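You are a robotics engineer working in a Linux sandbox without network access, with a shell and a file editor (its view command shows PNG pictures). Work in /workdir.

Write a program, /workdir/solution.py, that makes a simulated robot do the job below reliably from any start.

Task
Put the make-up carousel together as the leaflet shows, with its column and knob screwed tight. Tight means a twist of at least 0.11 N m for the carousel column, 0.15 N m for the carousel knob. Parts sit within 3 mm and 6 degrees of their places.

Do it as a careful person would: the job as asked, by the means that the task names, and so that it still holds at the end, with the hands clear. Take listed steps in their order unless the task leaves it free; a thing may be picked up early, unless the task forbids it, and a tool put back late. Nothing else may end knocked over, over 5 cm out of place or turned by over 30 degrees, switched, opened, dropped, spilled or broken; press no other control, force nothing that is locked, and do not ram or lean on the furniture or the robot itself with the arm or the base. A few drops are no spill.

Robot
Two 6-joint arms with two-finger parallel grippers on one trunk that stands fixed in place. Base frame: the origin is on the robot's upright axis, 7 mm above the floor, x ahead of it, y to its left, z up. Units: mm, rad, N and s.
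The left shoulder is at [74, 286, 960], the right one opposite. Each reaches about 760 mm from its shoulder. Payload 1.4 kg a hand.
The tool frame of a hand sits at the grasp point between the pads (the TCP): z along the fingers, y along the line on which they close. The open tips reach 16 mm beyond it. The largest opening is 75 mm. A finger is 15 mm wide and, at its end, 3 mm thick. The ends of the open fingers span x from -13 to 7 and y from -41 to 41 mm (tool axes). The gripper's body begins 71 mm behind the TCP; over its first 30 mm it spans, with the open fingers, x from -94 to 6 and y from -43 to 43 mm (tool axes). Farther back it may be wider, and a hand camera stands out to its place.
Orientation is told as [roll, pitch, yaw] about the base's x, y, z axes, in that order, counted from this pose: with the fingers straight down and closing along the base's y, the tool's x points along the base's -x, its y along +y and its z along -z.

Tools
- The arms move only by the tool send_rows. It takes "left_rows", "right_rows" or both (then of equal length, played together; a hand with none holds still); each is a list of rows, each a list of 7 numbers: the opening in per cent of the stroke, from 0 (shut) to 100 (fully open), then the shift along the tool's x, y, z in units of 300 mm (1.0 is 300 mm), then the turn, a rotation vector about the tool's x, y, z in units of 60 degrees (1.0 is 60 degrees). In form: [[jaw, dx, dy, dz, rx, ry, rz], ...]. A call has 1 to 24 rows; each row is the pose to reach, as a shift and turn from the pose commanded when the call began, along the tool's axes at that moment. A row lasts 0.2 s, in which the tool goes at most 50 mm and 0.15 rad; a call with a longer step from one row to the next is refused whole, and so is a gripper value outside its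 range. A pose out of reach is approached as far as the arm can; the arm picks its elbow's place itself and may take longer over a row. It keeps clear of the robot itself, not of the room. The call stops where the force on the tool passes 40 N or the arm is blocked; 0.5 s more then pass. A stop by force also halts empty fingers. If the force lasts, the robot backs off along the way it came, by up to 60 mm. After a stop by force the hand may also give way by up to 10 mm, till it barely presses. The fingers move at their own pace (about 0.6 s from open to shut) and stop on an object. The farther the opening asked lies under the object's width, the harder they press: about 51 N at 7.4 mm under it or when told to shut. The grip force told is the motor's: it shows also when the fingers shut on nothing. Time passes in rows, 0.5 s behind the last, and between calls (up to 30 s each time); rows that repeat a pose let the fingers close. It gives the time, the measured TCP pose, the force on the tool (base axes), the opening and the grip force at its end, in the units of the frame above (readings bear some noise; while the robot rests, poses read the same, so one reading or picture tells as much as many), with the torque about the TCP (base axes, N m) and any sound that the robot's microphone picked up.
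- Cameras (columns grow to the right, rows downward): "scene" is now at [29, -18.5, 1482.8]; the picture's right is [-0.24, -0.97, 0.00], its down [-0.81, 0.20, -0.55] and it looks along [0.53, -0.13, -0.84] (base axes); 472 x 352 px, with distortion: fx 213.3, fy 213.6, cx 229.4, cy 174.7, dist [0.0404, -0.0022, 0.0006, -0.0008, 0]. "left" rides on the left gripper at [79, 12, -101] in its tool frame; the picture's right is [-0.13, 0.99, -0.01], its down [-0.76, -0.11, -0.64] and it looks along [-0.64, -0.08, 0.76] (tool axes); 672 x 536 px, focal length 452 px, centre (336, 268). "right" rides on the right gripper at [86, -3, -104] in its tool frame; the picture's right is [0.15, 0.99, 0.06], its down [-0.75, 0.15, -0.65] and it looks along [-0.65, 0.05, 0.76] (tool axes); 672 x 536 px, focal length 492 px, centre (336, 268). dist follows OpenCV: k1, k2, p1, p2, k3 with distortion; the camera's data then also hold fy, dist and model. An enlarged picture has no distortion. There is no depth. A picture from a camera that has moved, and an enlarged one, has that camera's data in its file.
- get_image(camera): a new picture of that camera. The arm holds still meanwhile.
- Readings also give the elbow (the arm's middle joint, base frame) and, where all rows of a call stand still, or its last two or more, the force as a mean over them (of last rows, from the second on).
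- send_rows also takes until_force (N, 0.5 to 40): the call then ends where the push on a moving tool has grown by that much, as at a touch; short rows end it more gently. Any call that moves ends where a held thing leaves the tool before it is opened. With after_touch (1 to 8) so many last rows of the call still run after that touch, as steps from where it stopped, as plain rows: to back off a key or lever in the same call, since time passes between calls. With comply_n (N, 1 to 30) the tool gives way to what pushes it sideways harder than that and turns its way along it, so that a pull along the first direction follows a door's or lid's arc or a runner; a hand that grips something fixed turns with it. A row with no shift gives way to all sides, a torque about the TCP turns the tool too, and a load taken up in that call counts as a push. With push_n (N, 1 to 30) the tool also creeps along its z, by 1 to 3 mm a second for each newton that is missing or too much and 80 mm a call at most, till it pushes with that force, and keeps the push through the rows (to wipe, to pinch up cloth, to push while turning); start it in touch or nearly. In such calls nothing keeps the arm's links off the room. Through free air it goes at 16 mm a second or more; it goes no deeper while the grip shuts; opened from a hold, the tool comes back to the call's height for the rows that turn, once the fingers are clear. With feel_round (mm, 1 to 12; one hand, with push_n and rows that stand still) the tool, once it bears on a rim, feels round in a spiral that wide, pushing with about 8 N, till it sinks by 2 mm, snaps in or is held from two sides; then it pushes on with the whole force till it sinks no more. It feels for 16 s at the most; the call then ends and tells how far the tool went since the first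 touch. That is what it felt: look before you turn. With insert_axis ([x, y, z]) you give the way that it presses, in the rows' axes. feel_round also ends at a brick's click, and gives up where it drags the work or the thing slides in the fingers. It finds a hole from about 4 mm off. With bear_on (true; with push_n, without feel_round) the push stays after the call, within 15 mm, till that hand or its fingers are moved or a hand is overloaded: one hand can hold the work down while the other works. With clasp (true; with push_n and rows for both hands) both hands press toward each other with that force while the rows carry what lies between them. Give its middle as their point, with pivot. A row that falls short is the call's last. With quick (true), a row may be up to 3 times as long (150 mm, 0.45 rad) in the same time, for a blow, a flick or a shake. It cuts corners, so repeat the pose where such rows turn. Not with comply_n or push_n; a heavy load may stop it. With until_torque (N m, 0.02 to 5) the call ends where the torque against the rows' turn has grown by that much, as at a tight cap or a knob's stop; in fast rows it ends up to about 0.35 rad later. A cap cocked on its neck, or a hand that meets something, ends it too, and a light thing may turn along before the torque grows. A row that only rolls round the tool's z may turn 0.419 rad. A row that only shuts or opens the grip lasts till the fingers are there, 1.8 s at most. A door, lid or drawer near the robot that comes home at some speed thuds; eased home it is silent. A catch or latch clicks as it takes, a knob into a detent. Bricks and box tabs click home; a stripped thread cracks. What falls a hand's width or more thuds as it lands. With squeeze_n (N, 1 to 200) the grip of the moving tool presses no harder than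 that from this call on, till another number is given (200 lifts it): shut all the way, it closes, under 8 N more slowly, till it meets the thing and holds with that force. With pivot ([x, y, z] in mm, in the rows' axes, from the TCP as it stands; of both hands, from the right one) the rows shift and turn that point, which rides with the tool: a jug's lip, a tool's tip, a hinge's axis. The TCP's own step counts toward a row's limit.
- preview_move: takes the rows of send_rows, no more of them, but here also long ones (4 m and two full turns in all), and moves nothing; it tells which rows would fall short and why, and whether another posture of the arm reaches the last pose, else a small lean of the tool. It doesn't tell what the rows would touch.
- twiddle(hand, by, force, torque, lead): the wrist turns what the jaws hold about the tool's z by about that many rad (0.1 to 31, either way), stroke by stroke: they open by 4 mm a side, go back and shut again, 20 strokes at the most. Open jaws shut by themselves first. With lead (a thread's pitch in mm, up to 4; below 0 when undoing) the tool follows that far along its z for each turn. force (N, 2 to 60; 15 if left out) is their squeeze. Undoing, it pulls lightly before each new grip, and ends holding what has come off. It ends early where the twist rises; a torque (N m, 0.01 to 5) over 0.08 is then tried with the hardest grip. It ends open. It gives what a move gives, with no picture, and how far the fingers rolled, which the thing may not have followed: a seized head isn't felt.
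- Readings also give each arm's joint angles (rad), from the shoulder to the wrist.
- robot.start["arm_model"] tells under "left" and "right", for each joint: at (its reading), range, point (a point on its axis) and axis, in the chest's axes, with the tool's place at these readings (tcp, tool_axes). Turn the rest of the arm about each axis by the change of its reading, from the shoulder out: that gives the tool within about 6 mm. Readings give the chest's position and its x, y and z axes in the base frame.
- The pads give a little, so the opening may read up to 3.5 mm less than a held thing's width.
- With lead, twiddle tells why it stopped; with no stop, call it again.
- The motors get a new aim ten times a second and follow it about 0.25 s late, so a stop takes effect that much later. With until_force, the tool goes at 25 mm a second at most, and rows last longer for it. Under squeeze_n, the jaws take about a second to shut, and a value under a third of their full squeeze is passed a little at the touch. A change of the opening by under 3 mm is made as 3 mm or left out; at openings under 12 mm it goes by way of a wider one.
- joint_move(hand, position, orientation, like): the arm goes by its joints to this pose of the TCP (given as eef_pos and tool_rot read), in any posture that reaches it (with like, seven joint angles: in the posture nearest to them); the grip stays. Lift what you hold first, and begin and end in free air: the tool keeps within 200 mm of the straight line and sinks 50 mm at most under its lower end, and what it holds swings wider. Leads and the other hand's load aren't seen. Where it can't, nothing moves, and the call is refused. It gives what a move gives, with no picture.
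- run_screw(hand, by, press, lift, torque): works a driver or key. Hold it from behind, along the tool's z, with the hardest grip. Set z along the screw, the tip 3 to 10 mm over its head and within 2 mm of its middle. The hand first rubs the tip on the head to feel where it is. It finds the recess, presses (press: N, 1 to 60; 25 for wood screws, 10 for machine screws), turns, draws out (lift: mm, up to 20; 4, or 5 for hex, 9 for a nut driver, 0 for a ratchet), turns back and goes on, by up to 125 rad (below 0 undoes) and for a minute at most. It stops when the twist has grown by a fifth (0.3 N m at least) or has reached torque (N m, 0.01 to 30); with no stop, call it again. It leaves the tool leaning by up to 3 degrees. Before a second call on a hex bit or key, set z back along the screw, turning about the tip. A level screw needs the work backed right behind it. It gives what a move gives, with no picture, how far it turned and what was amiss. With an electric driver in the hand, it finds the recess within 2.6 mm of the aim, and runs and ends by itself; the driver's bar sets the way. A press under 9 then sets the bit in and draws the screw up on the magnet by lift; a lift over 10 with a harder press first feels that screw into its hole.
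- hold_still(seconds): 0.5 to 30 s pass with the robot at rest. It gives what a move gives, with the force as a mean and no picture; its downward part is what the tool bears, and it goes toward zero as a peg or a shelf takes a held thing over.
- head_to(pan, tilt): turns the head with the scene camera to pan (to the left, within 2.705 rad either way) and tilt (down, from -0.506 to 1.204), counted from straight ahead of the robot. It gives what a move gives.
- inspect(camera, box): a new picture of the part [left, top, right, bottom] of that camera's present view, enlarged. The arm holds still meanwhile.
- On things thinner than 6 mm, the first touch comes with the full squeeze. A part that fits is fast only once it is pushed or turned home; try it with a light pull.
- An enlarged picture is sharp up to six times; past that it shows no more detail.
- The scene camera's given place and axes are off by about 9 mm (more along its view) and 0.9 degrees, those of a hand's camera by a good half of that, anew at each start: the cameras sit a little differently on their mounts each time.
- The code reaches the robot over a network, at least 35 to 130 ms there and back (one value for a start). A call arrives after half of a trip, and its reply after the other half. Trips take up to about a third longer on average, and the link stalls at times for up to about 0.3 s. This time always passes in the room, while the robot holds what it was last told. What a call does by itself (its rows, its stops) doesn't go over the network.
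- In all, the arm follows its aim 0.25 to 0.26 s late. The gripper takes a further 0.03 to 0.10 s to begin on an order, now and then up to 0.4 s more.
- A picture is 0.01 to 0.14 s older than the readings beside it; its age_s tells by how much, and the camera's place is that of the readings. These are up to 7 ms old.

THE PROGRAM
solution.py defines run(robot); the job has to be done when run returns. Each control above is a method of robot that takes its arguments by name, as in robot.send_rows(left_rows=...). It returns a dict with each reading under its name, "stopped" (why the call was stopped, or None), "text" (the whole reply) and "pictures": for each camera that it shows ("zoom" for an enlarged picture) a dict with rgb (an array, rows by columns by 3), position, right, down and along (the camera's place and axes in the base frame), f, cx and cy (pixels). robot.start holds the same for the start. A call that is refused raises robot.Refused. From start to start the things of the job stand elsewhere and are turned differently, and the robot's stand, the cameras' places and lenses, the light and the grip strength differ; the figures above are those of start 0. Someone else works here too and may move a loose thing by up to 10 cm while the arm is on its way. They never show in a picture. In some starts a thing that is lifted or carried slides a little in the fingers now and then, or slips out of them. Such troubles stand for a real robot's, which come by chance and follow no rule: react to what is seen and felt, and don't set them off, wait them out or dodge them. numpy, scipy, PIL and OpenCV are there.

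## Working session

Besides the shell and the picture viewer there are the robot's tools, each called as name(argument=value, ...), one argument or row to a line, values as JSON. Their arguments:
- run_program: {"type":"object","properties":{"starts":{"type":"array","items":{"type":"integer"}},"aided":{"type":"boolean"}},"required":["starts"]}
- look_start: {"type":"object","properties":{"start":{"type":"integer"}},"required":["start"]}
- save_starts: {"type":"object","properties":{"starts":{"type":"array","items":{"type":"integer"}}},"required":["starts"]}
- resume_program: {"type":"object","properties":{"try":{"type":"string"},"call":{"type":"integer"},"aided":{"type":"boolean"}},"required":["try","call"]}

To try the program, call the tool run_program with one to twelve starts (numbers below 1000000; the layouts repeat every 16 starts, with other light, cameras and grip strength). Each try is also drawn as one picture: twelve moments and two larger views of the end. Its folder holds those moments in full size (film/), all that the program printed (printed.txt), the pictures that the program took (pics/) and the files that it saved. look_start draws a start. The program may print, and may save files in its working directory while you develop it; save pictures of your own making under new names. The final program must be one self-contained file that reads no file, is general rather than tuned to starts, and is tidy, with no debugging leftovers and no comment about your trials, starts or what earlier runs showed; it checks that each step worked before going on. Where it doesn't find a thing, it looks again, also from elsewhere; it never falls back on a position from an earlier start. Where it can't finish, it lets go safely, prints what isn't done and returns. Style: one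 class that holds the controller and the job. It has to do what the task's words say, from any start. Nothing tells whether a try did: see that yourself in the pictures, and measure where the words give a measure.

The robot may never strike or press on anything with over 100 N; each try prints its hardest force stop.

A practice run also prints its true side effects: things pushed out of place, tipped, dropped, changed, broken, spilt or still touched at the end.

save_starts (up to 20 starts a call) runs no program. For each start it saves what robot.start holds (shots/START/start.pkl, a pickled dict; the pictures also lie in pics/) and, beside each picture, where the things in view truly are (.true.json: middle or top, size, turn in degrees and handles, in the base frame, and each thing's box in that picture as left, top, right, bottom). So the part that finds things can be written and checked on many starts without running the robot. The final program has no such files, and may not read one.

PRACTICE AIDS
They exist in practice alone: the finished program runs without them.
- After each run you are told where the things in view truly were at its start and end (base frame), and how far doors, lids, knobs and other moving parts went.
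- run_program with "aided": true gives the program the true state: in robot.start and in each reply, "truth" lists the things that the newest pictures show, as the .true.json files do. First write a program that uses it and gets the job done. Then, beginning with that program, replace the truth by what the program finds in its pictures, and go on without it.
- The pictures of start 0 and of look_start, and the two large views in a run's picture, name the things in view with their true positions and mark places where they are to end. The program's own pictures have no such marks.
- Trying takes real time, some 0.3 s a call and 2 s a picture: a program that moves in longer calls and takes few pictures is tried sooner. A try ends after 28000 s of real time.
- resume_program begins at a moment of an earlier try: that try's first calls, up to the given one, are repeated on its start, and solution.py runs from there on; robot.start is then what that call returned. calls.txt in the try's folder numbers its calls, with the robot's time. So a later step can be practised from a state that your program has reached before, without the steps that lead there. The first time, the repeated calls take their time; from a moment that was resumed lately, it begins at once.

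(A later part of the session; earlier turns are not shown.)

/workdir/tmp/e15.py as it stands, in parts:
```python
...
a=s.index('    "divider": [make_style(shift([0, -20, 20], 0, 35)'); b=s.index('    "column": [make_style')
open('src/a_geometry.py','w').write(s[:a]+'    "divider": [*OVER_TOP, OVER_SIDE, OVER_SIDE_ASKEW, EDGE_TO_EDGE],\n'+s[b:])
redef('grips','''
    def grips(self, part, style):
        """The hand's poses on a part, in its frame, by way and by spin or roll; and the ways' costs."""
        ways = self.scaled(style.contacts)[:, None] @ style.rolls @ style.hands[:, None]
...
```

View /workdir/tmp/a.png

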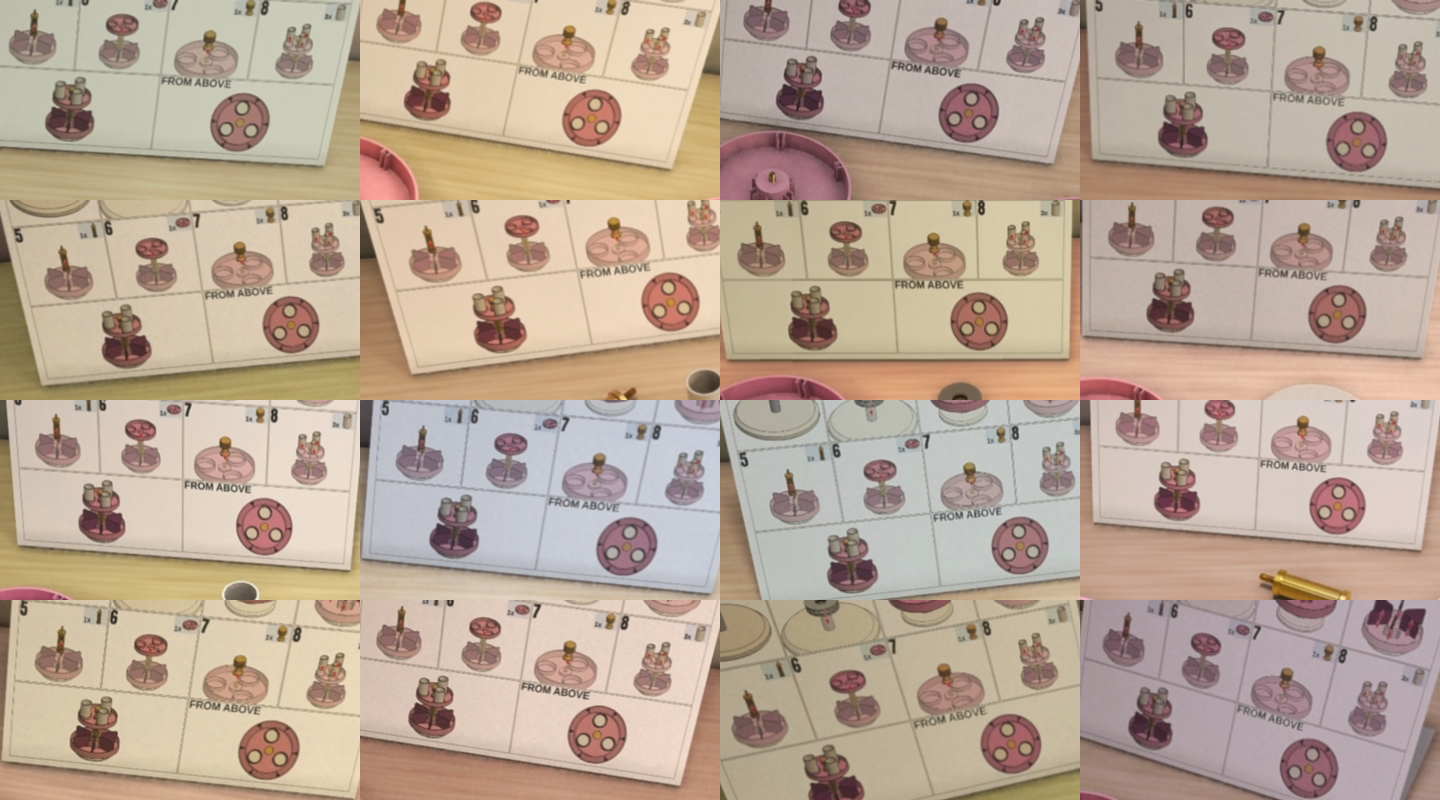

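run_program(
  starts=[144,145,146,147,148,149,150,151,152,153,154,155],
)

```text
start 144: the program ran to its end; ended at 1447 s after 1075 calls; force stops 0; side effects: none; picture: runs/045_start144/film.png
truly, at the start (base frame, mm): carousel foot middle [601.0, -100.0, 759.0], turned -175.0 degrees; ball ring middle [451.0, -197.0, 739.0], turned 116.0 degrees; lower carousel tier middle [639.0, 126.0, 759.0], turned 135.0 degrees; carousel divider middle [396.0, -267.0, 769.0], turned 165.0 degrees; carousel divider middle [401.0, -326.0, 769.0], turned 161.0 degrees; carousel divider middle [392.0, -351.0, 769.0], turned 167.0 degrees; carousel divider middle [390.0, -373.0, 769.0], turned 159.0 degrees; carousel divider middle [375.0, -421.0, 769.0], turned 167.0 degrees; carousel divider middle [368.0, -445.0, 769.0], turned 158.0 degrees; upper carousel tier middle [632.0, -409.0, 744.0], turned -130.0 degrees; brush cup middle [476.0, -48.0, 765.0], turned -19.0 degrees; brush cup middle [422.0, 77.0, 765.0], turned -4.0 degrees; brush cup middle [440.0, 255.0, 765.0], turned -122.0 degrees; carousel column middle [598.0, -259.0, 749.0], turned -162.0 degrees; carousel knob middle [423.0, 18.0, 748.0], turned 19.0 degrees; divider holder middle [388.0, -368.0, 745.0], turned -103.0 degrees
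truly, at the end (base frame, mm): lower carousel tier middle [439.0, -116.0, 786.0], turned 146.0 degrees; carousel divider middle [391.0, -83.0, 791.0], turned 146.0 degrees; carousel divider middle [386.0, -142.0, 791.0], turned -154.0 degrees; carousel divider middle [443.0, -58.0, 791.0], turned -94.0 degrees; carousel divider middle [435.0, -175.0, 791.0], turned -94.0 degrees; upper carousel tier middle [438.0, -116.0, 901.0], turned -94.0 degrees; brush cup middle [410.0, -158.0, 926.0], turned -35.0 degrees; brush cup middle [416.0, -71.0, 926.0], turned -135.0 degrees; brush cup middle [488.0, -120.0, 926.0], turned -82.0 degrees; carousel knob middle [439.0, -116.0, 923.0], turned 106.0 degrees; pink gift box right front ear middle [362.0, -744.0, 735.0], turned to -0.0 degrees (shut 90.0, open 0.0); boxed mascara middle [450.0, -611.0, 743.0], turned -6.0 degrees; bamboo tray middle [447.0, 643.0, 749.0], turned -51.0 degrees; divider holder middle [387.0, -368.0, 745.0], turned -103.0 degrees; pink gift box inner wall middle [479.0, -698.0, 735.0], turned to -0.0 degrees (shut 90.0, open 0.0); pink gift box right side middle [351.0, -851.0, 735.0], turned to 0.0 degrees (shut 90.0, open 0.0)
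truly, parts that move: pink gift box right front ear turns from 90 (shut) to 0 (open) degrees: -0 at the start, -0 to -0 on the way, -0 at the end; pink gift box inner wall turns from 90 (shut) to 0 (open) degrees: -0 at the start, -0 to -0 on the way, -0 at the end; pink gift box right side turns from 90 (shut) to 0 (open) degrees: 0 at the start, 0 to 0 on the way, 0 at the end
Trouble: the foot isn't where it should be.
The carousel is built.

start 145: the program ran to its end; ended at 1472 s after 1166 calls; force stops 0; side effects: none; picture: runs/045_start145/film.png
truly, at the start (base frame, mm): carousel foot middle [661.0, -243.0, 761.0], turned -126.0 degrees; ball ring middle [475.0, -212.0, 741.0], turned -7.0 degrees; lower carousel tier middle [736.0, -22.0, 761.0], turned -45.0 degrees; carousel divider middle [394.0, -397.0, 771.0], turned 18.0 degrees; carousel divider middle [405.0, -432.0, 771.0], turned 18.0 degrees; carousel divider middle [416.0, -466.0, 771.0], turned 18.0 degrees; carousel divider middle [424.0, -486.0, 771.0], turned -155.0 degrees; carousel divider middle [449.0, -547.0, 771.0], turned -167.0 degrees; carousel divider middle [461.0, -580.0, 771.0], turned -150.0 degrees; upper carousel tier middle [661.0, -488.0, 746.0], turned 175.0 degrees; brush cup middle [495.0, -18.0, 767.0], turned 115.0 degrees; brush cup middle [552.0, 4.0, 767.0], turned 70.0 degrees; brush cup middle [538.0, 95.0, 767.0], turned -62.0 degrees; carousel column middle [471.0, -89.0, 751.0], turned 121.0 degrees; carousel knob middle [582.0, 145.0, 750.0], turned 128.0 degrees; divider holder middle [422.0, -484.0, 747.0], turned -72.0 degrees
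truly, at the end (base frame, mm): carousel foot middle [490.0, -57.0, 761.0], turned -126.0 degrees; lower carousel tier middle [489.0, -57.0, 788.0], turned -33.0 degrees; carousel divider middle [493.0, 2.0, 793.0], turned 87.0 degrees; carousel divider middle [486.0, -118.0, 793.0], turned -93.0 degrees; carousel divider middle [437.0, -84.0, 793.0], turned -153.0 degrees; carousel divider middle [440.0, -25.0, 793.0], turned 147.0 degrees; upper carousel tier middle [489.0, -57.0, 903.0], turned -153.0 degrees; brush cup middle [518.0, -393.0, 767.0], turned 55.0 degrees; brush cup middle [487.0, 137.0, 767.0], turned 25.0 degrees; brush cup middle [420.0, -212.0, 767.0], turned -34.0 degrees; carousel knob middle [495.0, 199.0, 750.0], turned 173.0 degrees; boxed mascara middle [401.0, -634.0, 746.0], turned -38.0 degrees; divider holder middle [421.0, -483.0, 747.0], turned -72.0 degrees; pink gift box right front ear middle [305.0, -798.0, 737.0], turned to -0.0 degrees (shut 90.0, open 0.0); pink gift box inner wall middle [427.0, -769.0, 737.0], turned to -0.0 degrees (shut 90.0, open 0.0); pink gift box wall top middle [420.0, -796.0, 737.0], turned to -0.0 degrees (shut 90.0, open 0.0)
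truly, parts that move: pink gift box inner wall turns from 90 (shut) to 0 (open) degrees: -0 at the start, -0 to -0 on the way, -0 at the end; pink gift box right front ear turns from 90 (shut) to 0 (open) degrees: -0 at the start, -0 to -0 on the way, -0 at the end; pink gift box wall top turns from 90 (shut) to 0 (open) degrees: -0 at the start, -0 to -0 on the way, -0 at the end
Trouble: no grip brings the lower tier to its place.
Trouble: the fingers missed the knob.
Trouble: the fingers missed the knob.
Trouble: the fingers missed the knob.
Trouble: the fingers missed the knob.
Trouble: the fingers missed the knob.
Trouble: the fingers missed the knob.
Not done: fitting the knob, tightening the knob, fitting the cup, fitting the cup, fitting the cup.

start 146: the program ran to its end; ended at 1390 s after 1060 calls; force stops 0; side effects: none; picture: runs/045_start146/film.png
truly, at the start (base frame, mm): carousel foot middle [461.0, -151.0, 767.0], turned 79.0 degrees; ball ring middle [481.0, -508.0, 749.0], turned 175.0 degrees; lower carousel tier middle [718.0, -5.0, 767.0], turned 172.0 degrees; carousel divider middle [446.0, -392.0, 775.0], turned 163.0 degrees; carousel divider middle [420.0, -423.0, 775.0], turned 156.0 degrees; carousel divider middle [377.0, -434.0, 775.0], turned 146.0 degrees; carousel divider middle [383.0, -473.0, 775.0], turned 145.0 degrees; upper carousel tier middle [632.0, -348.0, 753.0], turned 124.0 degrees; brush cup middle [473.0, 228.0, 772.0], turned 115.0 degrees; brush cup middle [582.0, 19.0, 772.0], turned -142.0 degrees; brush cup middle [585.0, 204.0, 772.0], turned -152.0 degrees; carousel column middle [558.0, 146.0, 758.0], turned 10.0 degrees; carousel knob middle [445.0, -26.0, 757.0],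 turned -133.0 degrees; divider holder middle [416.0, -415.0, 754.0], turned -122.0 degrees; boxed mascara middle [441.0, -576.0, 755.0], turned 1.0 degrees; pink gift box right front ear middle [330.0, -747.0, 745.0], turned to -0.0 degrees (shut 90.0, open 0.0)
truly, at the end (base frame, mm): lower carousel tier middle [445.0, -101.0, 790.0], turned -90.0 degrees; carousel divider middle [446.0, -49.0, 795.0], turned -90.0 degrees; carousel divider middle [445.0, -154.0, 795.0], turned -90.0 degrees; carousel divider middle [400.0, -127.0, 795.0], turned -150.0 degrees; carousel divider middle [400.0, -75.0, 795.0], turned 150.0 degrees; upper carousel tier middle [446.0, -101.0, 893.0], turned 147.0 degrees; brush cup middle [425.0, -62.0, 916.0], turned 98.0 degrees; brush cup middle [421.0, -138.0, 916.0], turned -85.0 degrees; brush cup middle [490.0, -103.0, 916.0], turned -155.0 degrees; carousel knob middle [445.0, -101.0, 913.0], turned 88.0 degrees; pink gift box right front ear middle [330.0, -747.0, 745.0], turned to -0.0 degrees (shut 90.0, open 0.0); boxed mascara middle [441.0, -576.0, 755.0], turned 1.0 degrees; divider holder middle [415.0, -416.0, 754.0], turned -122.0 degrees; pink gift box inner wall middle [451.0, -711.0, 745.0], turned to -0.0 degrees (shut 90.0, open 0.0); pink gift box wall top middle [446.0, -739.0, 745.0], turned to -0.0 degrees (shut 90.0, open 0.0); pink gift box right side middle [311.0, -853.0, 745.0], turned to 0.0 degrees (shut 90.0, open 0.0)
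truly, parts that move: pink gift box right front ear turns from 90 (shut) to 0 (open) degrees: -0 at the start, -0 to -0 on the way, -0 at the end; pink gift box inner wall turns from 90 (shut) to 0 (open) degrees: -0 at the start, -0 to -0 on the way, -0 at the end; pink gift box wall top turns from 90 (shut) to 0 (open) degrees: -0 at the start, -0 to -0 on the way, -0 at the end; pink gift box right side turns from 90 (shut) to 0 (open) degrees: 0 at the start, 0 to 0 on the way, 0 at the end
The carousel is built.

start 147: the program ran to its end; ended at 1394 s after 1029 calls; force stops 0; side effects: none; picture: runs/045_start147/film.png
truly, at the start (base frame, mm): carousel foot middle [509.0, -73.0, 769.0], turned 44.0 degrees; ball ring middle [504.0, -256.0, 751.0], turned -180.0 degrees; lower carousel tier middle [590.0, 285.0, 769.0], turned -83.0 degrees; carousel divider middle [364.0, -214.0, 778.0], turned 0.0 degrees; carousel divider middle [378.0, -235.0, 778.0], turned -179.0 degrees; carousel divider middle [360.0, -260.0, 778.0], turned -177.0 degrees; carousel divider middle [361.0, -286.0, 778.0], turned -5.0 degrees; carousel divider middle [368.0, -344.0, 778.0], turned -177.0 degrees; carousel divider middle [372.0, -379.0, 778.0], turned 172.0 degrees; upper carousel tier middle [708.0, -316.0, 755.0], turned -25.0 degrees; brush cup middle [374.0, 274.0, 775.0], turned 3.0 degrees; brush cup middle [450.0, 119.0, 775.0], turned 42.0 degrees; brush cup middle [439.0, 359.0, 775.0], turned -117.0 degrees; carousel column middle [693.0, 6.0, 760.0], turned 86.0 degrees; carousel knob middle [392.0, 96.0, 759.0], turned -12.0 degrees; divider holder middle [379.0, -284.0, 756.0], turned -89.0 degrees
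truly, at the end (base frame, mm): lower carousel tier middle [418.0, -70.0, 793.0], turned -96.0 degrees; carousel divider middle [370.0, -91.0, 798.0], turned 24.0 degrees; carousel divider middle [424.0, -17.0, 798.0], turned -96.0 degrees; carousel divider middle [413.0, -123.0, 798.0], turned 84.0 degrees; carousel divider middle [375.0, -38.0, 798.0], turned 144.0 degrees; upper carousel tier middle [419.0, -70.0, 897.0], turned 93.0 degrees; brush cup middle [373.0, -72.0, 921.0], turned 70.0 degrees; brush cup middle [443.0, -109.0, 921.0], turned 89.0 degrees; brush cup middle [440.0, -29.0, 921.0], turned -115.0 degrees; carousel knob middle [418.0, -70.0, 917.0], turned -158.0 degrees; pink gift box right front ear middle [370.0, -637.0, 747.0], turned to -0.0 degrees (shut 90.0, open 0.0); pink gift box right side middle [361.0, -744.0, 747.0], turned to 0.0 degrees (shut 90.0, open 0.0); boxed mascara middle [434.0, -462.0, 756.0], turned -32.0 degrees; pink gift box inner wall middle [485.0, -588.0, 747.0], turned to -0.0 degrees (shut 90.0, open 0.0); pink gift box wall top middle [483.0, -616.0, 747.0], turned to -0.0 degrees (shut 90.0, open 0.0); bamboo tray middle [417.0, 752.0, 763.0], turned -49.0 degrees
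truly, parts that move: pink gift box right front ear turns from 90 (shut) to 0 (open) degrees: -0 at the start, -0 to -0 on the way, -0 at the end; pink gift box right side turns from 90 (shut) to 0 (open) degrees: 0 at the start, 0 to 0 on the way, 0 at the end; pink gift box inner wall turns from 90 (shut) to 0 (open) degrees: -0 at the start, -0 to -0 on the way, -0 at the end; pink gift box wall top turns from 90 (shut) to 0 (open) degrees: -0 at the start, -0 to -0 on the way, -0 at the end
The carousel is built.

start 148: the program ran to its end; ended at 1519 s after 1120 calls; force stops 0; side effects: none; picture: runs/045_start148/film.png
truly, at the start (base frame, mm): carousel foot middle [605.0, 53.0, 755.0], turned 85.0 degrees; ball ring middle [435.0, 123.0, 737.0], turned 119.0 degrees; lower carousel tier middle [562.0, 310.0, 755.0], turned -38.0 degrees; carousel divider middle [463.0, -171.0, 764.0], turned -159.0 degrees; carousel divider middle [486.0, -205.0, 764.0], turned -154.0 degrees; carousel divider middle [502.0, -230.0, 764.0], turned -157.0 degrees; carousel divider middle [510.0, -258.0, 764.0], turned -162.0 degrees; carousel divider middle [505.0, -302.0, 764.0], turned -164.0 degrees; carousel divider middle [530.0, -325.0, 764.0], turned -163.0 degrees; upper carousel tier middle [732.0, -175.0, 742.0], turned -132.0 degrees; brush cup middle [415.0, 202.0, 761.0], turned 166.0 degrees; brush cup middle [359.0, 390.0, 761.0], turned -112.0 degrees; brush cup middle [370.0, 458.0, 761.0], turned -2.0 degrees; carousel column middle [429.0, -78.0, 746.0], turned -11.0 degrees; carousel knob middle [432.0, 59.0, 745.0], turned -97.0 degrees; pink gift box right front ear middle [526.0, -538.0, 733.0], turned to -0.0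 degrees (shut 90.0, open 0.0)
truly, at the end (base frame, mm): lower carousel tier middle [456.0, -38.0, 780.0], turned -33.0 degrees; carousel divider middle [452.0, -92.0, 784.0], turned -93.0 degrees; carousel divider middle [411.0, -9.0, 784.0], turned 147.0 degrees; carousel divider middle [459.0, 15.0, 784.0], turned -94.0 degrees; carousel divider middle [408.0, -62.0, 784.0], turned -153.0 degrees; upper carousel tier middle [456.0, -39.0, 884.0], turned -93.0 degrees; brush cup middle [434.0, 2.0, 908.0], turned -119.0 degrees; brush cup middle [430.0, -77.0, 908.0], turned -101.0 degrees; brush cup middle [501.0, -42.0, 908.0], turned -156.0 degrees; carousel knob middle [456.0, -38.0, 904.0], turned -149.0 degrees; bamboo tray middle [284.0, 830.0, 749.0], turned -37.0 degrees; pink gift box right front ear middle [526.0, -538.0, 733.0], turned to -0.0 degrees (shut 90.0, open 0.0)
truly, parts that move: pink gift box right front ear turns from 90 (shut) to 0 (open) degrees: -0 at the start, -0 to -0 on the way, -0 at the end
Trouble: the left arm was stopped: stopped in row 5 (left hand): the held thing left the tool; the commanded pose is now the measured one.
Trouble: the column isn't where it should be.
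The carousel is built.

start 149: the program ran to its end; ended at 1460 s after 1099 calls; force stops 0; side effects: none; picture: runs/045_start149/film.png
truly, at the start (base frame, mm): carousel foot middle [524.0, 145.0, 764.0], turned -95.0 degrees; ball ring middle [410.0, 78.0, 745.0], turned -147.0 degrees; lower carousel tier middle [571.0, 388.0, 764.0], turned 5.0 degrees; carousel divider middle [444.0, -117.0, 773.0], turned 9.0 degrees; carousel divider middle [437.0, -163.0, 773.0], turned 178.0 degrees; carousel divider middle [455.0, -185.0, 773.0], turned -171.0 degrees; carousel divider middle [437.0, -206.0, 773.0], turned -178.0 degrees; carousel divider middle [465.0, -252.0, 773.0], turned -171.0 degrees; carousel divider middle [446.0, -271.0, 773.0], turned -172.0 degrees; upper carousel tier middle [644.0, -82.0, 750.0], turned 176.0 degrees; brush cup middle [695.0, 95.0, 770.0], turned 24.0 degrees; brush cup middle [371.0, 197.0, 770.0], turned -68.0 degrees; brush cup middle [416.0, 265.0, 770.0], turned -59.0 degrees; carousel column middle [682.0, 214.0, 755.0], turned 141.0 degrees; carousel knob middle [516.0, -42.0, 754.0], turned 7.0 degrees; pink gift box right front ear middle [539.0, -543.0, 741.0], turned to -0.0 degrees (shut 90.0, open 0.0)
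truly, at the end (base frame, mm): lower carousel tier middle [432.0, 83.0, 789.0], turned 84.0 degrees; carousel divider middle [438.0, 139.0, 794.0], turned 84.0 degrees; carousel divider middle [382.0, 60.0, 794.0], turned -156.0 degrees; carousel divider middle [386.0, 116.0, 794.0], turned -36.0 degrees; carousel divider middle [427.0, 27.0, 794.0], turned -96.0 degrees; upper carousel tier middle [433.0, 83.0, 898.0], turned -96.0 degrees; brush cup middle [479.0, 78.0, 922.0], turned 40.0 degrees; brush cup middle [405.0, 44.0, 922.0], turned 74.0 degrees; brush cup middle [414.0, 126.0, 922.0], turned 8.0 degrees; carousel knob middle [432.0, 83.0, 919.0], turned -62.0 degrees; bamboo tray middle [242.0, 814.0, 757.0], turned -35.0 degrees; pink gift box right front ear middle [539.0, -543.0, 741.0], turned to -0.0 degrees (shut 90.0, open 0.0)
truly, parts that move: pink gift box right front ear turns from 90 (shut) to 0 (open) degrees: -0 at the start, -0 to -0 on the way, -0 at the end
The carousel is built.

start 150: the program ran to its end; ended at 1354 s after 1044 calls; force stops 0; side effects: none; picture: runs/045_start150/film.png
truly, at the start (base frame, mm): carousel foot middle [530.0, -2.0, 757.0], turned -29.0 degrees; ball ring middle [728.0, 77.0, 737.0], turned 0.0 degrees; lower carousel tier middle [646.0, 286.0, 757.0], turned -75.0 degrees; carousel divider middle [468.0, -185.0, 767.0], turned 177.0 degrees; carousel divider middle [449.0, -222.0, 767.0], turned -178.0 degrees; carousel divider middle [441.0, -271.0, 767.0], turned 175.0 degrees; carousel divider middle [436.0, -293.0, 767.0], turned 178.0 degrees; carousel divider middle [430.0, -353.0, 767.0], turned 175.0 degrees; carousel divider middle [431.0, -380.0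, 767.0], turned -5.0 degrees; upper carousel tier middle [741.0, -314.0, 742.0], turned 117.0 degrees; brush cup middle [452.0, 310.0, 763.0], turned 91.0 degrees; brush cup middle [470.0, 225.0, 763.0], turned 162.0 degrees; brush cup middle [397.0, 395.0, 763.0], turned 123.0 degrees; carousel column middle [653.0, -145.0, 747.0], turned -1.0 degrees; carousel knob middle [378.0, 122.0, 746.0], turned -45.0 degrees; pink gift box right front ear middle [439.0, -617.0, 732.0], turned to -0.0 degrees (shut 90.0, open 0.0)
truly, at the end (base frame, mm): lower carousel tier middle [441.0, -59.0, 784.0], turned -154.0 degrees; carousel divider middle [437.0, -119.0, 789.0], turned -94.0 degrees; carousel divider middle [387.0, -86.0, 789.0], turned -154.0 degrees; carousel divider middle [391.0, -26.0, 789.0], turned 146.0 degrees; carousel divider middle [445.0, 2.0, 789.0], turned 86.0 degrees; upper carousel tier middle [440.0, -60.0, 900.0], turned -154.0 degrees; brush cup middle [468.0, -18.0, 926.0], turned -10.0 degrees; brush cup middle [463.0, -105.0, 926.0], turned -142.0 degrees; brush cup middle [389.0, -57.0, 926.0], turned 134.0 degrees; carousel knob middle [441.0, -59.0, 923.0], turned 41.0 degrees; pink gift box right front ear middle [439.0, -617.0, 732.0], turned to -0.0 degrees (shut 90.0, open 0.0); bamboo tray middle [367.0, 771.0, 747.0], turned -44.0 degrees; pink gift box right side middle [440.0, -724.0, 732.0], turned to 0.0 degrees (shut 90.0, open 0.0); boxed mascara middle [492.0, -422.0, 741.0], turned 35.0 degrees
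truly, parts that move: pink gift box right front ear turns from 90 (shut) to 0 (open) degrees: -0 at the start, -0 to -0 on the way, -0 at the end; pink gift box right side turns from 90 (shut) to 0 (open) degrees: 0 at the start, 0 to 0 on the way, 0 at the end
The carousel is built.

start 151: the program ran to its end; ended at 1329 s after 1024 calls; force stops 0; side effects: none; picture: runs/045_start151/film.png
truly, at the start (base frame, mm): carousel foot middle [675.0, -159.0, 766.0], turned 88.0 degrees; ball ring middle [449.0, -200.0, 747.0], turned -110.0 degrees; lower carousel tier middle [643.0, 90.0, 766.0], turned -92.0 degrees; carousel divider middle [448.0, -298.0, 776.0], turned 167.0 degrees; carousel divider middle [430.0, -344.0, 776.0], turned 178.0 degrees; carousel divider middle [432.0, -367.0, 776.0], turned 167.0 degrees; carousel divider middle [422.0, -387.0, 776.0], turned 170.0 degrees; carousel divider middle [416.0, -422.0, 776.0], turned -9.0 degrees; carousel divider middle [409.0, -471.0, 776.0], turned -13.0 degrees; upper carousel tier middle [597.0, -381.0, 752.0], turned -3.0 degrees; brush cup middle [565.0, 200.0, 772.0], turned 25.0 degrees; brush cup middle [471.0, 54.0, 772.0], turned 27.0 degrees; brush cup middle [406.0, 108.0, 772.0], turned -128.0 degrees; carousel column middle [469.0, -115.0, 757.0], turned -71.0 degrees; carousel knob middle [479.0, 138.0, 755.0], turned -154.0 degrees; bamboo tray middle [425.0, 607.0, 758.0], turned -47.0 degrees
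truly, at the end (base frame, mm): lower carousel tier middle [471.0, -93.0, 792.0], turned -155.0 degrees; carousel divider middle [424.0, -60.0, 798.0], turned 145.0 degrees; carousel divider middle [476.0, -35.0, 798.0], turned -95.0 degrees; carousel divider middle [419.0, -117.0, 798.0], turned -155.0 degrees; carousel divider middle [466.0, -151.0, 798.0], turned 85.0 degrees; upper carousel tier middle [472.0, -93.0, 904.0], turned -36.0 degrees; brush cup middle [500.0, -53.0, 929.0], turned -78.0 degrees; brush cup middle [422.0, -88.0, 929.0], turned 112.0 degrees; brush cup middle [492.0, -138.0, 929.0], turned -89.0 degrees; carousel knob middle [471.0, -93.0, 926.0], turned 70.0 degrees; bamboo tray middle [425.0, 607.0, 758.0], turned -47.0 degrees; boxed mascara middle [446.0, -599.0, 751.0], turned -52.0 degrees; divider holder middle [430.0, -382.0, 753.0], turned -103.0 degrees; pink gift box right front ear middle [434.0, -783.0, 743.0], turned to -0.0 degrees (shut 90.0, open 0.0)
truly, parts that move: pink gift box right front ear turns from 90 (shut) to 0 (open) degrees: -0 at the start, -0 to -0 on the way, -0 at the end
The carousel is built.

start 152: the program ran to its end; ended at 1144 s after 810 calls; force stops 0; side effects: none; picture: runs/045_start152/film.png
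truly, at the start (base frame, mm): carousel foot middle [535.0, -48.0, 757.0], turned 153.0 degrees; ball ring middle [454.0, 227.0, 739.0], turned 164.0 degrees; lower carousel tier middle [653.0, 287.0, 757.0], turned 32.0 degrees; carousel divider middle [454.0, -218.0, 767.0], turned -157.0 degrees; carousel divider middle [455.0, -250.0, 767.0], turned -170.0 degrees; carousel divider middle [464.0, -280.0, 767.0], turned -168.0 degrees; carousel divider middle [492.0, -337.0, 767.0], turned -172.0 degrees; carousel divider middle [508.0, -370.0, 767.0], turned -170.0 degrees; carousel divider middle [508.0, -395.0, 767.0], turned 15.0 degrees; upper carousel tier middle [659.0, -256.0, 743.0], turned -153.0 degrees; brush cup middle [704.0, 31.0, 764.0], turned 142.0 degrees; brush cup middle [521.0, 311.0, 764.0], turned -112.0 degrees; brush cup middle [423.0, 344.0, 764.0], turned 166.0 degrees; carousel column middle [403.0, -81.0, 748.0], turned 105.0 degrees; carousel knob middle [656.0, -46.0, 747.0], turned 87.0 degrees; boxed mascara middle [392.0, -512.0, 744.0], turned 41.0 degrees
truly, at the end (base frame, mm): lower carousel tier middle [408.0, -149.0, 794.0], turned 0.0 degrees; carousel divider middle [380.0, -99.0, 786.0], turned 117.0 degrees; carousel divider middle [434.0, -100.0, 804.0], turned -120.0 degrees; carousel divider middle [352.0, -148.0, 781.0], turned -180.0 degrees; upper carousel tier middle [372.0, -139.0, 898.0], turned -67.0 degrees; brush cup middle [704.0, 31.0, 764.0], turned 142.0 degrees; brush cup middle [521.0, 311.0, 764.0], turned -112.0 degrees; brush cup middle [423.0, 344.0, 764.0], turned 166.0 degrees; carousel column middle [387.0, -143.0, 858.0], turned -120.0 degrees; carousel knob middle [540.0, -188.0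, 746.0], turned -150.0 degrees; boxed mascara middle [392.0, -512.0, 744.0], turned 41.0 degrees; pink gift box right front ear middle [382.0, -621.0, 734.0], turned to -0.0 degrees (shut 90.0, open 0.0); pink gift box right side middle [375.0, -728.0, 734.0], turned to 0.0 degrees (shut 90.0, open 0.0); bamboo tray middle [427.0, 768.0, 750.0], turned -49.0 degrees; pink gift box inner wall middle [498.0, -572.0, 734.0], turned to -0.0 degrees (shut 90.0, open 0.0); pink gift box wall top middle [496.0, -600.0, 734.0], turned to -0.0 degrees (shut 90.0, open 0.0)
truly, parts that move: pink gift box right front ear turns from 90 (shut) to 0 (open) degrees: -0 at the start, -0 to -0 on the way, -0 at the end; pink gift box right side turns from 90 (shut) to 0 (open) degrees: 0 at the start, 0 to 0 on the way, 0 at the end; pink gift box inner wall turns from 90 (shut) to 0 (open) degrees: -0 at the start, -0 to -0 on the way, -0 at the end; pink gift box wall top turns from 90 (shut) to 0 (open) degrees: -0 at the start, -0 to -0 on the way, -0 at the end
Trouble: the knob is out of reach.
Trouble: the knob isn't as it seemed.
Trouble: the knob isn't as it seemed.
Trouble: the knob isn't as it seemed.
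Trouble: the knob isn't as it seemed.
Trouble: the knob isn't as it seemed.
Not done: fitting the knob, tightening the knob, fitting the cup, fitting the cup, fitting the cup.

start 153: the program ran to its end; ended at 1441 s after 1020 calls; force stops 0; side effects: none; picture: runs/045_start153/film.png
truly, at the start (base frame, mm): carousel foot middle [554.0, -35.0, 761.0], turned -35.0 degrees; ball ring middle [368.0, 106.0, 742.0], turned 3.0 degrees; lower carousel tier middle [605.0, 216.0, 761.0], turned -175.0 degrees; carousel divider middle [361.0, -284.0, 770.0], turned -144.0 degrees; carousel divider middle [373.0, -315.0, 770.0], turned -151.0 degrees; carousel divider middle [409.0, -350.0, 770.0], turned 23.0 degrees; carousel divider middle [423.0, -382.0, 770.0], turned -157.0 degrees; carousel divider middle [430.0, -406.0, 770.0], turned -151.0 degrees; carousel divider middle [465.0, -430.0, 770.0], turned -172.0 degrees; upper carousel tier middle [600.0, -339.0, 747.0], turned -133.0 degrees; brush cup middle [366.0, 206.0, 767.0], turned 61.0 degrees; brush cup middle [441.0, 151.0, 767.0], turned -61.0 degrees; brush cup middle [417.0, 275.0, 767.0], turned -47.0 degrees; carousel column middle [371.0, -120.0, 752.0], turned 143.0 degrees; carousel knob middle [379.0, -45.0, 751.0], turned -145.0 degrees; divider holder middle [416.0, -366.0, 748.0], turned -67.0 degrees
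truly, at the end (base frame, mm): lower carousel tier middle [394.0, -121.0, 787.0], turned 145.0 degrees; carousel divider middle [389.0, -178.0, 792.0], turned -95.0 degrees; carousel divider middle [399.0, -65.0, 792.0], turned -95.0 degrees; carousel divider middle [343.0, -145.0, 792.0], turned 25.0 degrees; carousel divider middle [348.0, -88.0, 792.0], turned 145.0 degrees; upper carousel tier middle [394.0, -120.0, 897.0], turned -154.0 degrees; brush cup middle [345.0, -116.0, 922.0], turned 141.0 degrees; brush cup middle [415.0, -163.0, 922.0], turned -64.0 degrees; brush cup middle [421.0, -80.0, 922.0], turned -165.0 degrees; carousel knob middle [394.0, -121.0, 919.0], turned -178.0 degrees; boxed mascara middle [358.0, -578.0, 747.0], turned 52.0 degrees; bamboo tray middle [374.0, 670.0, 754.0], turned -48.0 degrees; pink gift box right front ear middle [358.0, -719.0, 738.0], turned to -0.0 degrees (shut 90.0, open 0.0); divider holder middle [415.0, -365.0, 748.0], turned -67.0 degrees; pink gift box right side middle [352.0, -826.0, 738.0], turned to 0.0 degrees (shut 90.0, open 0.0); pink gift box inner wall middle [473.0, -668.0, 738.0], turned to -0.0 degrees (shut 90.0, open 0.0)
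truly, parts that move: pink gift box right front ear turns from 90 (shut) to 0 (open) degrees: -0 at the start, -0 to -0 on the way, -0 at the end; pink gift box right side turns from 90 (shut) to 0 (open) degrees: 0 at the start, 0 to 0 on the way, 0 at the end; pink gift box inner wall turns from 90 (shut) to 0 (open) degrees: -0 at the start, -0 to -0 on the way, -0 at the end
The carousel is built.

start 154: the program ran to its end; ended at 1328 s after 1017 calls; force stops 0; side effects: none; picture: runs/045_start154/film.png
truly, at the start (base frame, mm): carousel foot middle [555.0, 28.0, 760.0], turned -96.0 degrees; ball ring middle [380.0, 83.0, 742.0], turned 167.0 degrees; lower carousel tier middle [585.0, 235.0, 760.0], turned -76.0 degrees; carousel divider middle [536.0, -226.0, 769.0], turned 0.0 degrees; carousel divider middle [560.0, -244.0, 769.0], turned -167.0 degrees; carousel divider middle [516.0, -270.0, 769.0], turned -171.0 degrees; carousel divider middle [512.0, -317.0, 769.0], turned 1.0 degrees; carousel divider middle [520.0, -370.0, 769.0], turned -179.0 degrees; carousel divider middle [537.0, -390.0, 769.0], turned 0.0 degrees; upper carousel tier middle [778.0, -203.0, 747.0], turned -141.0 degrees; brush cup middle [406.0, 297.0, 766.0], turned 80.0 degrees; brush cup middle [385.0, 182.0, 766.0], turned -160.0 degrees; brush cup middle [552.0, 375.0, 766.0], turned 13.0 degrees; carousel column middle [550.0, -120.0, 752.0], turned -168.0 degrees; carousel knob middle [711.0, 41.0, 750.0], turned -35.0 degrees; pink gift box right front ear middle [473.0, -641.0, 739.0], turned to -0.0 degrees (shut 90.0, open 0.0)
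truly, at the end (base frame, mm): lower carousel tier middle [433.0, -35.0, 784.0], turned -93.0 degrees; carousel divider middle [436.0, 18.0, 789.0], turned -93.0 degrees; carousel divider middle [386.0, -59.0, 789.0], turned -153.0 degrees; carousel divider middle [388.0, -5.0, 789.0], turned -33.0 degrees; carousel divider middle [430.0, -88.0, 789.0], turned -93.0 degrees; upper carousel tier middle [433.0, -35.0, 888.0], turned -94.0 degrees; brush cup middle [407.0, -73.0, 911.0], turned -59.0 degrees; brush cup middle [412.0, 6.0, 911.0], turned 96.0 degrees; brush cup middle [478.0, -38.0, 911.0], turned 71.0 degrees; carousel knob middle [433.0, -35.0, 908.0], turned 25.0 degrees; bamboo tray middle [325.0, 741.0, 754.0], turned -41.0 degrees; pink gift box right front ear middle [473.0, -641.0, 739.0], turned to -0.0 degrees (shut 90.0, open 0.0); pink gift box right side middle [480.0, -748.0, 739.0], turned to 0.0 degrees (shut 90.0, open 0.0)
truly, parts that move: pink gift box right front ear turns from 90 (shut) to 0 (open) degrees: -0 at the start, -0 to -0 on the way, -0 at the end; pink gift box right side turns from 90 (shut) to 0 (open) degrees: 0 at the start, 0 to 0 on the way, 0 at the end
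The carousel is built.

start 155: the program ran to its end; ended at 1413 s after 1138 calls; force stops 0; side effects: none; picture: runs/045_start155/film.png
truly, at the start (base frame, mm): carousel foot middle [638.0, -33.0, 766.0], turned -80.0 degrees; ball ring middle [470.0, -156.0, 747.0], turned 55.0 degrees; lower carousel tier middle [634.0, 237.0, 766.0], turned -110.0 degrees; carousel divider middle [491.0, -220.0, 775.0], turned 19.0 degrees; carousel divider middle [479.0, -271.0, 775.0], turned -168.0 degrees; carousel divider middle [508.0, -307.0, 775.0], turned -163.0 degrees; carousel divider middle [526.0, -320.0, 775.0], turned -161.0 degrees; carousel divider middle [534.0, -341.0, 775.0], turned -170.0 degrees; carousel divider middle [567.0, -369.0, 775.0], turned -169.0 degrees; upper carousel tier middle [671.0, -259.0, 751.0], turned 154.0 degrees; brush cup middle [486.0, 287.0, 772.0], turned -33.0 degrees; brush cup middle [664.0, 89.0, 772.0], turned 175.0 degrees; brush cup middle [464.0, 97.0, 772.0], turned -39.0 degrees; carousel column middle [749.0, -47.0, 756.0], turned 64.0 degrees; carousel knob middle [472.0, -68.0, 755.0], turned 170.0 degrees; bamboo tray middle [432.0, 702.0, 758.0], turned -45.0 degrees
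truly, at the end (base frame, mm): lower carousel tier middle [495.0, -53.0, 792.0], turned -154.0 degrees; carousel divider middle [448.0, -21.0, 797.0], turned 146.0 degrees; carousel divider middle [444.0, -78.0, 797.0], turned -154.0 degrees; carousel divider middle [499.0, 4.0, 797.0], turned -93.0 degrees; carousel divider middle [491.0, -110.0, 797.0], turned -94.0 degrees; upper carousel tier middle [495.0, -53.0, 903.0], turned -154.0 degrees; brush cup middle [446.0, -49.0, 928.0], turned -143.0 degrees; brush cup middle [523.0, -13.0, 928.0], turned 87.0 degrees; brush cup middle [516.0, -98.0, 928.0], turned -29.0 degrees; carousel knob middle [495.0, -53.0, 925.0], turned 98.0 degrees; bamboo tray middle [432.0, 702.0, 758.0], turned -45.0 degrees; boxed mascara middle [509.0, -579.0, 751.0], turned 41.0 degrees; pink gift box right front ear middle [485.0, -686.0, 742.0], turned to -0.0 degrees (shut 90.0, open 0.0)
truly, parts that move: pink gift box right front ear turns from 90 (shut) to 0 (open) degrees: -0 at the start, -0 to -0 on the way, -0 at the end
The carousel is built.
```

```bash
cd /workdir; ls runs/045_start145/film runs/045_start152/film | tr '\n' ' '; echo; ls runs/045_start145/pics | grep png | grep -v zoom | tail -32 | tr '\n' ' '; echo; ls runs/045_start152/pics | grep png | awk -F_ '$1>630' | tr '\n' ' ' | sed 's/.png//g;s/_zoom/z/g;s/_left/l/g;s/_right/r/g'; echo; tail -3 runs/045_start145/calls.txt | cut -c1-200
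```

```text
runs/045_start145/film: 00_0s.png 01_60s.png 02_99s.png 03_160s.png 04_226s.png 05_360s.png 06_498s.png 07_720s.png 08_841s.png 09_1036s.png 10_1209s.png 11_1472s.png  runs/045_start152/film: 00_0s.png 01_42s.png 02_89s.png 03_129s.png 04_184s.png 05_254s.png 06_390s.png 07_536s.png 08_700s.png 09_820s.png 10_975s.png 11_1144s.png 
750_right.png 758_right.png 761_right.png 764_right.png 789_right.png 791_right.png 801_right.png 810_right.png 813_right.png 817_right.png 841_right.png 843_right.png 846_right.png 852_right.png 855_right.png 864_right.png 866_right.png 870_right.png 877_right.png 880_right.png 889_right.png 891_right.png 894_right.png 901_right.png 905_right.png 908_right.png 928_right.png 934_right.png 938_left.png 946_left.png 951_right.png 959_right.png 
653r 656z 657z 658z 659z 660z 661z 663r 670r 677r 678z 681r 682z 684r 685z 701r 705l 706z 711l 722z 723z 724z 725z 726z 727z 730r 741r 751z 752z 753z 754z 755z 756z 758r 762r 772z 773z 774z 775z 776z 777z 781r 784z 785z 786z 787z 788z 789z 790z 791z 793r 796r 799z 800z 801z 802z 803z 804z 805z 806z 810r 813r 815z 816z 817z 818z 819z 820z 821z 823r 825z 828r 831r 834z 835z 836z 837z 838z 839z 840z 841z 844r 847r 849z 850z 851z 852z 853z 854z 855z 856z 859r 862z 863z 864z 865z 866z 867z 
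1164 1471.8 s inspect
1165 1471.9 s inspect
1166 1472.0 s inspect
```

View /workdir/runs/045_start152/film.png

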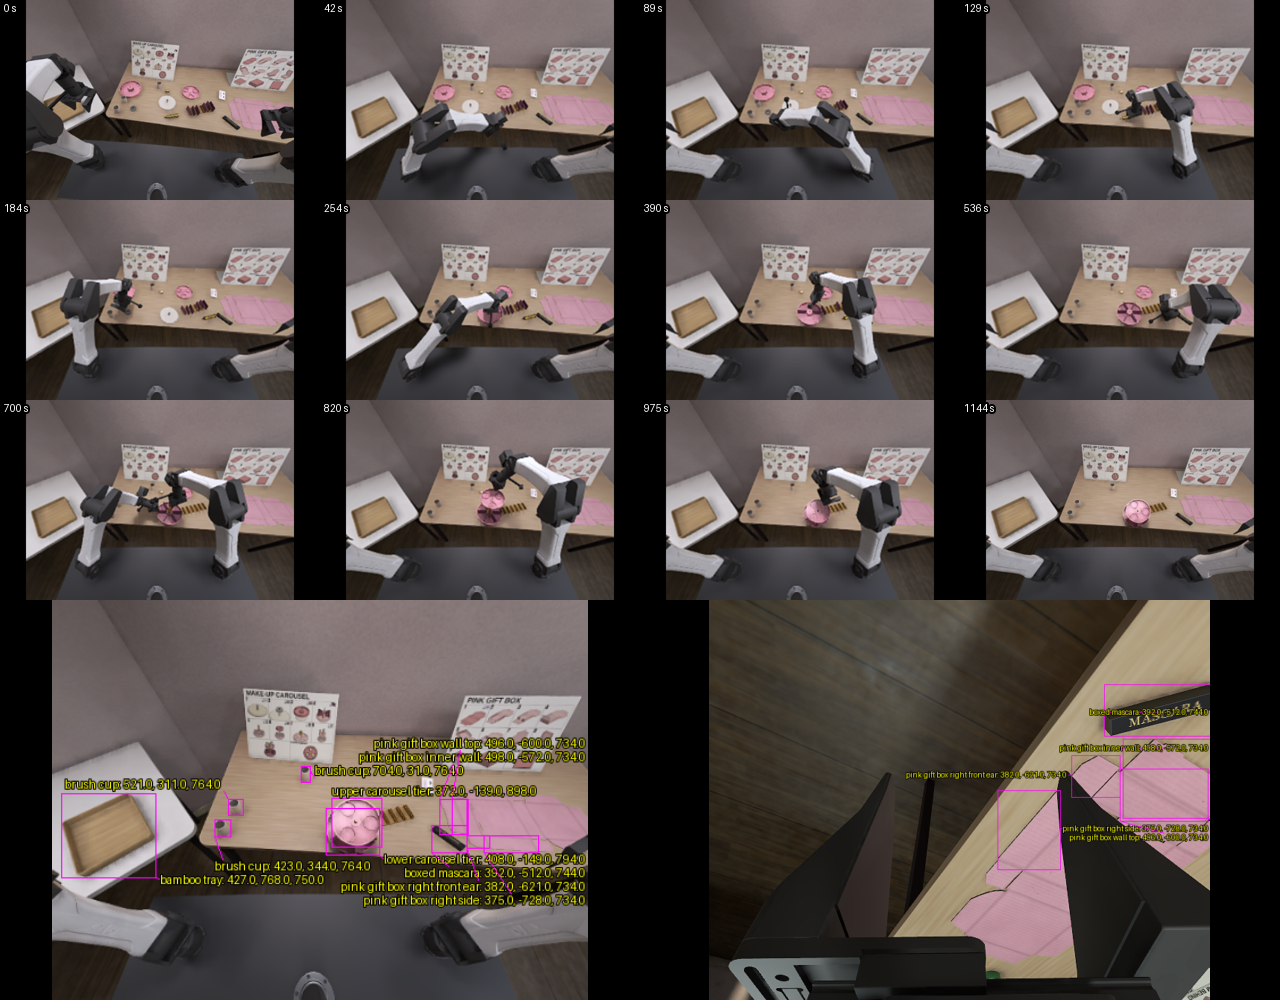

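```bash
cd /workdir && cat > tools/pv.py <<'E'
"""montage of a run's own pictures: pv.py run start cols width n n n ... -> tmp/a.png"""
import sys,glob,cv2,numpy as np
r,s,c,w=sys.argv[1:5]; c=int(c); w=int(w); ims=[]
for n in sys.argv[5:]:
    f=glob.glob(f'/workdir/runs/{r}_start{s}/pics/{int(n):03d}_*.png')[0]
    i=cv2.resize(cv2.imread(f),(w,int(w*.77)),interpolation=cv2.INTER_AREA); cv2.putText(i,f.split('/')[-1][:-4],(4,16),0,.55,(255,255,0),2); ims.append(i)
while len(ims)%c: ims.append(ims[0]*0)
cv2.imwrite('/workdir/tmp/a.png',np.vstack([np.hstack(ims[k:k+c]) for k in range(0,len(ims),c)]))
E
python tools/pv.py 045 152 4 380 685 701 705 711 727 730 741 756 758 762 777 781; awk '$1>=640 && $1<=735' runs/045_start152/calls.txt | awk '{printf "%s:%d%s ", $1,$2,substr($4,1,1)}'
```

```text
640:827s 641:829s 642:830s 643:831s 644:832s 645:833s 646:834s 647:836s 648:837s 649:837g 650:844s 651:849s 652:850s 653:850g 654:850i 655:852s 656:853s 657:854s 658:855s 659:855g 660:856s 661:858s 662:859s 663:861s 664:862s 665:863s 666:865s 667:870s 668:872s 669:872i 670:872i 671:872i 672:872i 673:872i 674:872i 675:881s 676:883s 677:884g 678:885s 679:886s 680:887s 681:888s 682:889s 683:890s 684:890s 685:891s 686:892s 687:893s 688:893g 689:894s 690:896s 691:897s 692:901s 693:902s 694:903s 695:905s 696:909s 697:909i 698:910i 699:910i 700:910i 701:910i 702:910i 703:918s 704:918g 705:919s 706:921s 707:922s 708:922g 709:923s 710:924s 711:925s 712:926s 713:930s 714:931s 715:932s 716:934s 717:939s 718:939i 719:939i 720:939i 721:939i 722:939i 723:939i 724:975s 725:976s 726:976g 727:983s 728:984s 729:984i 730:984i 731:984i 732:984i 733:984i 734:984i 735:989i 
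```

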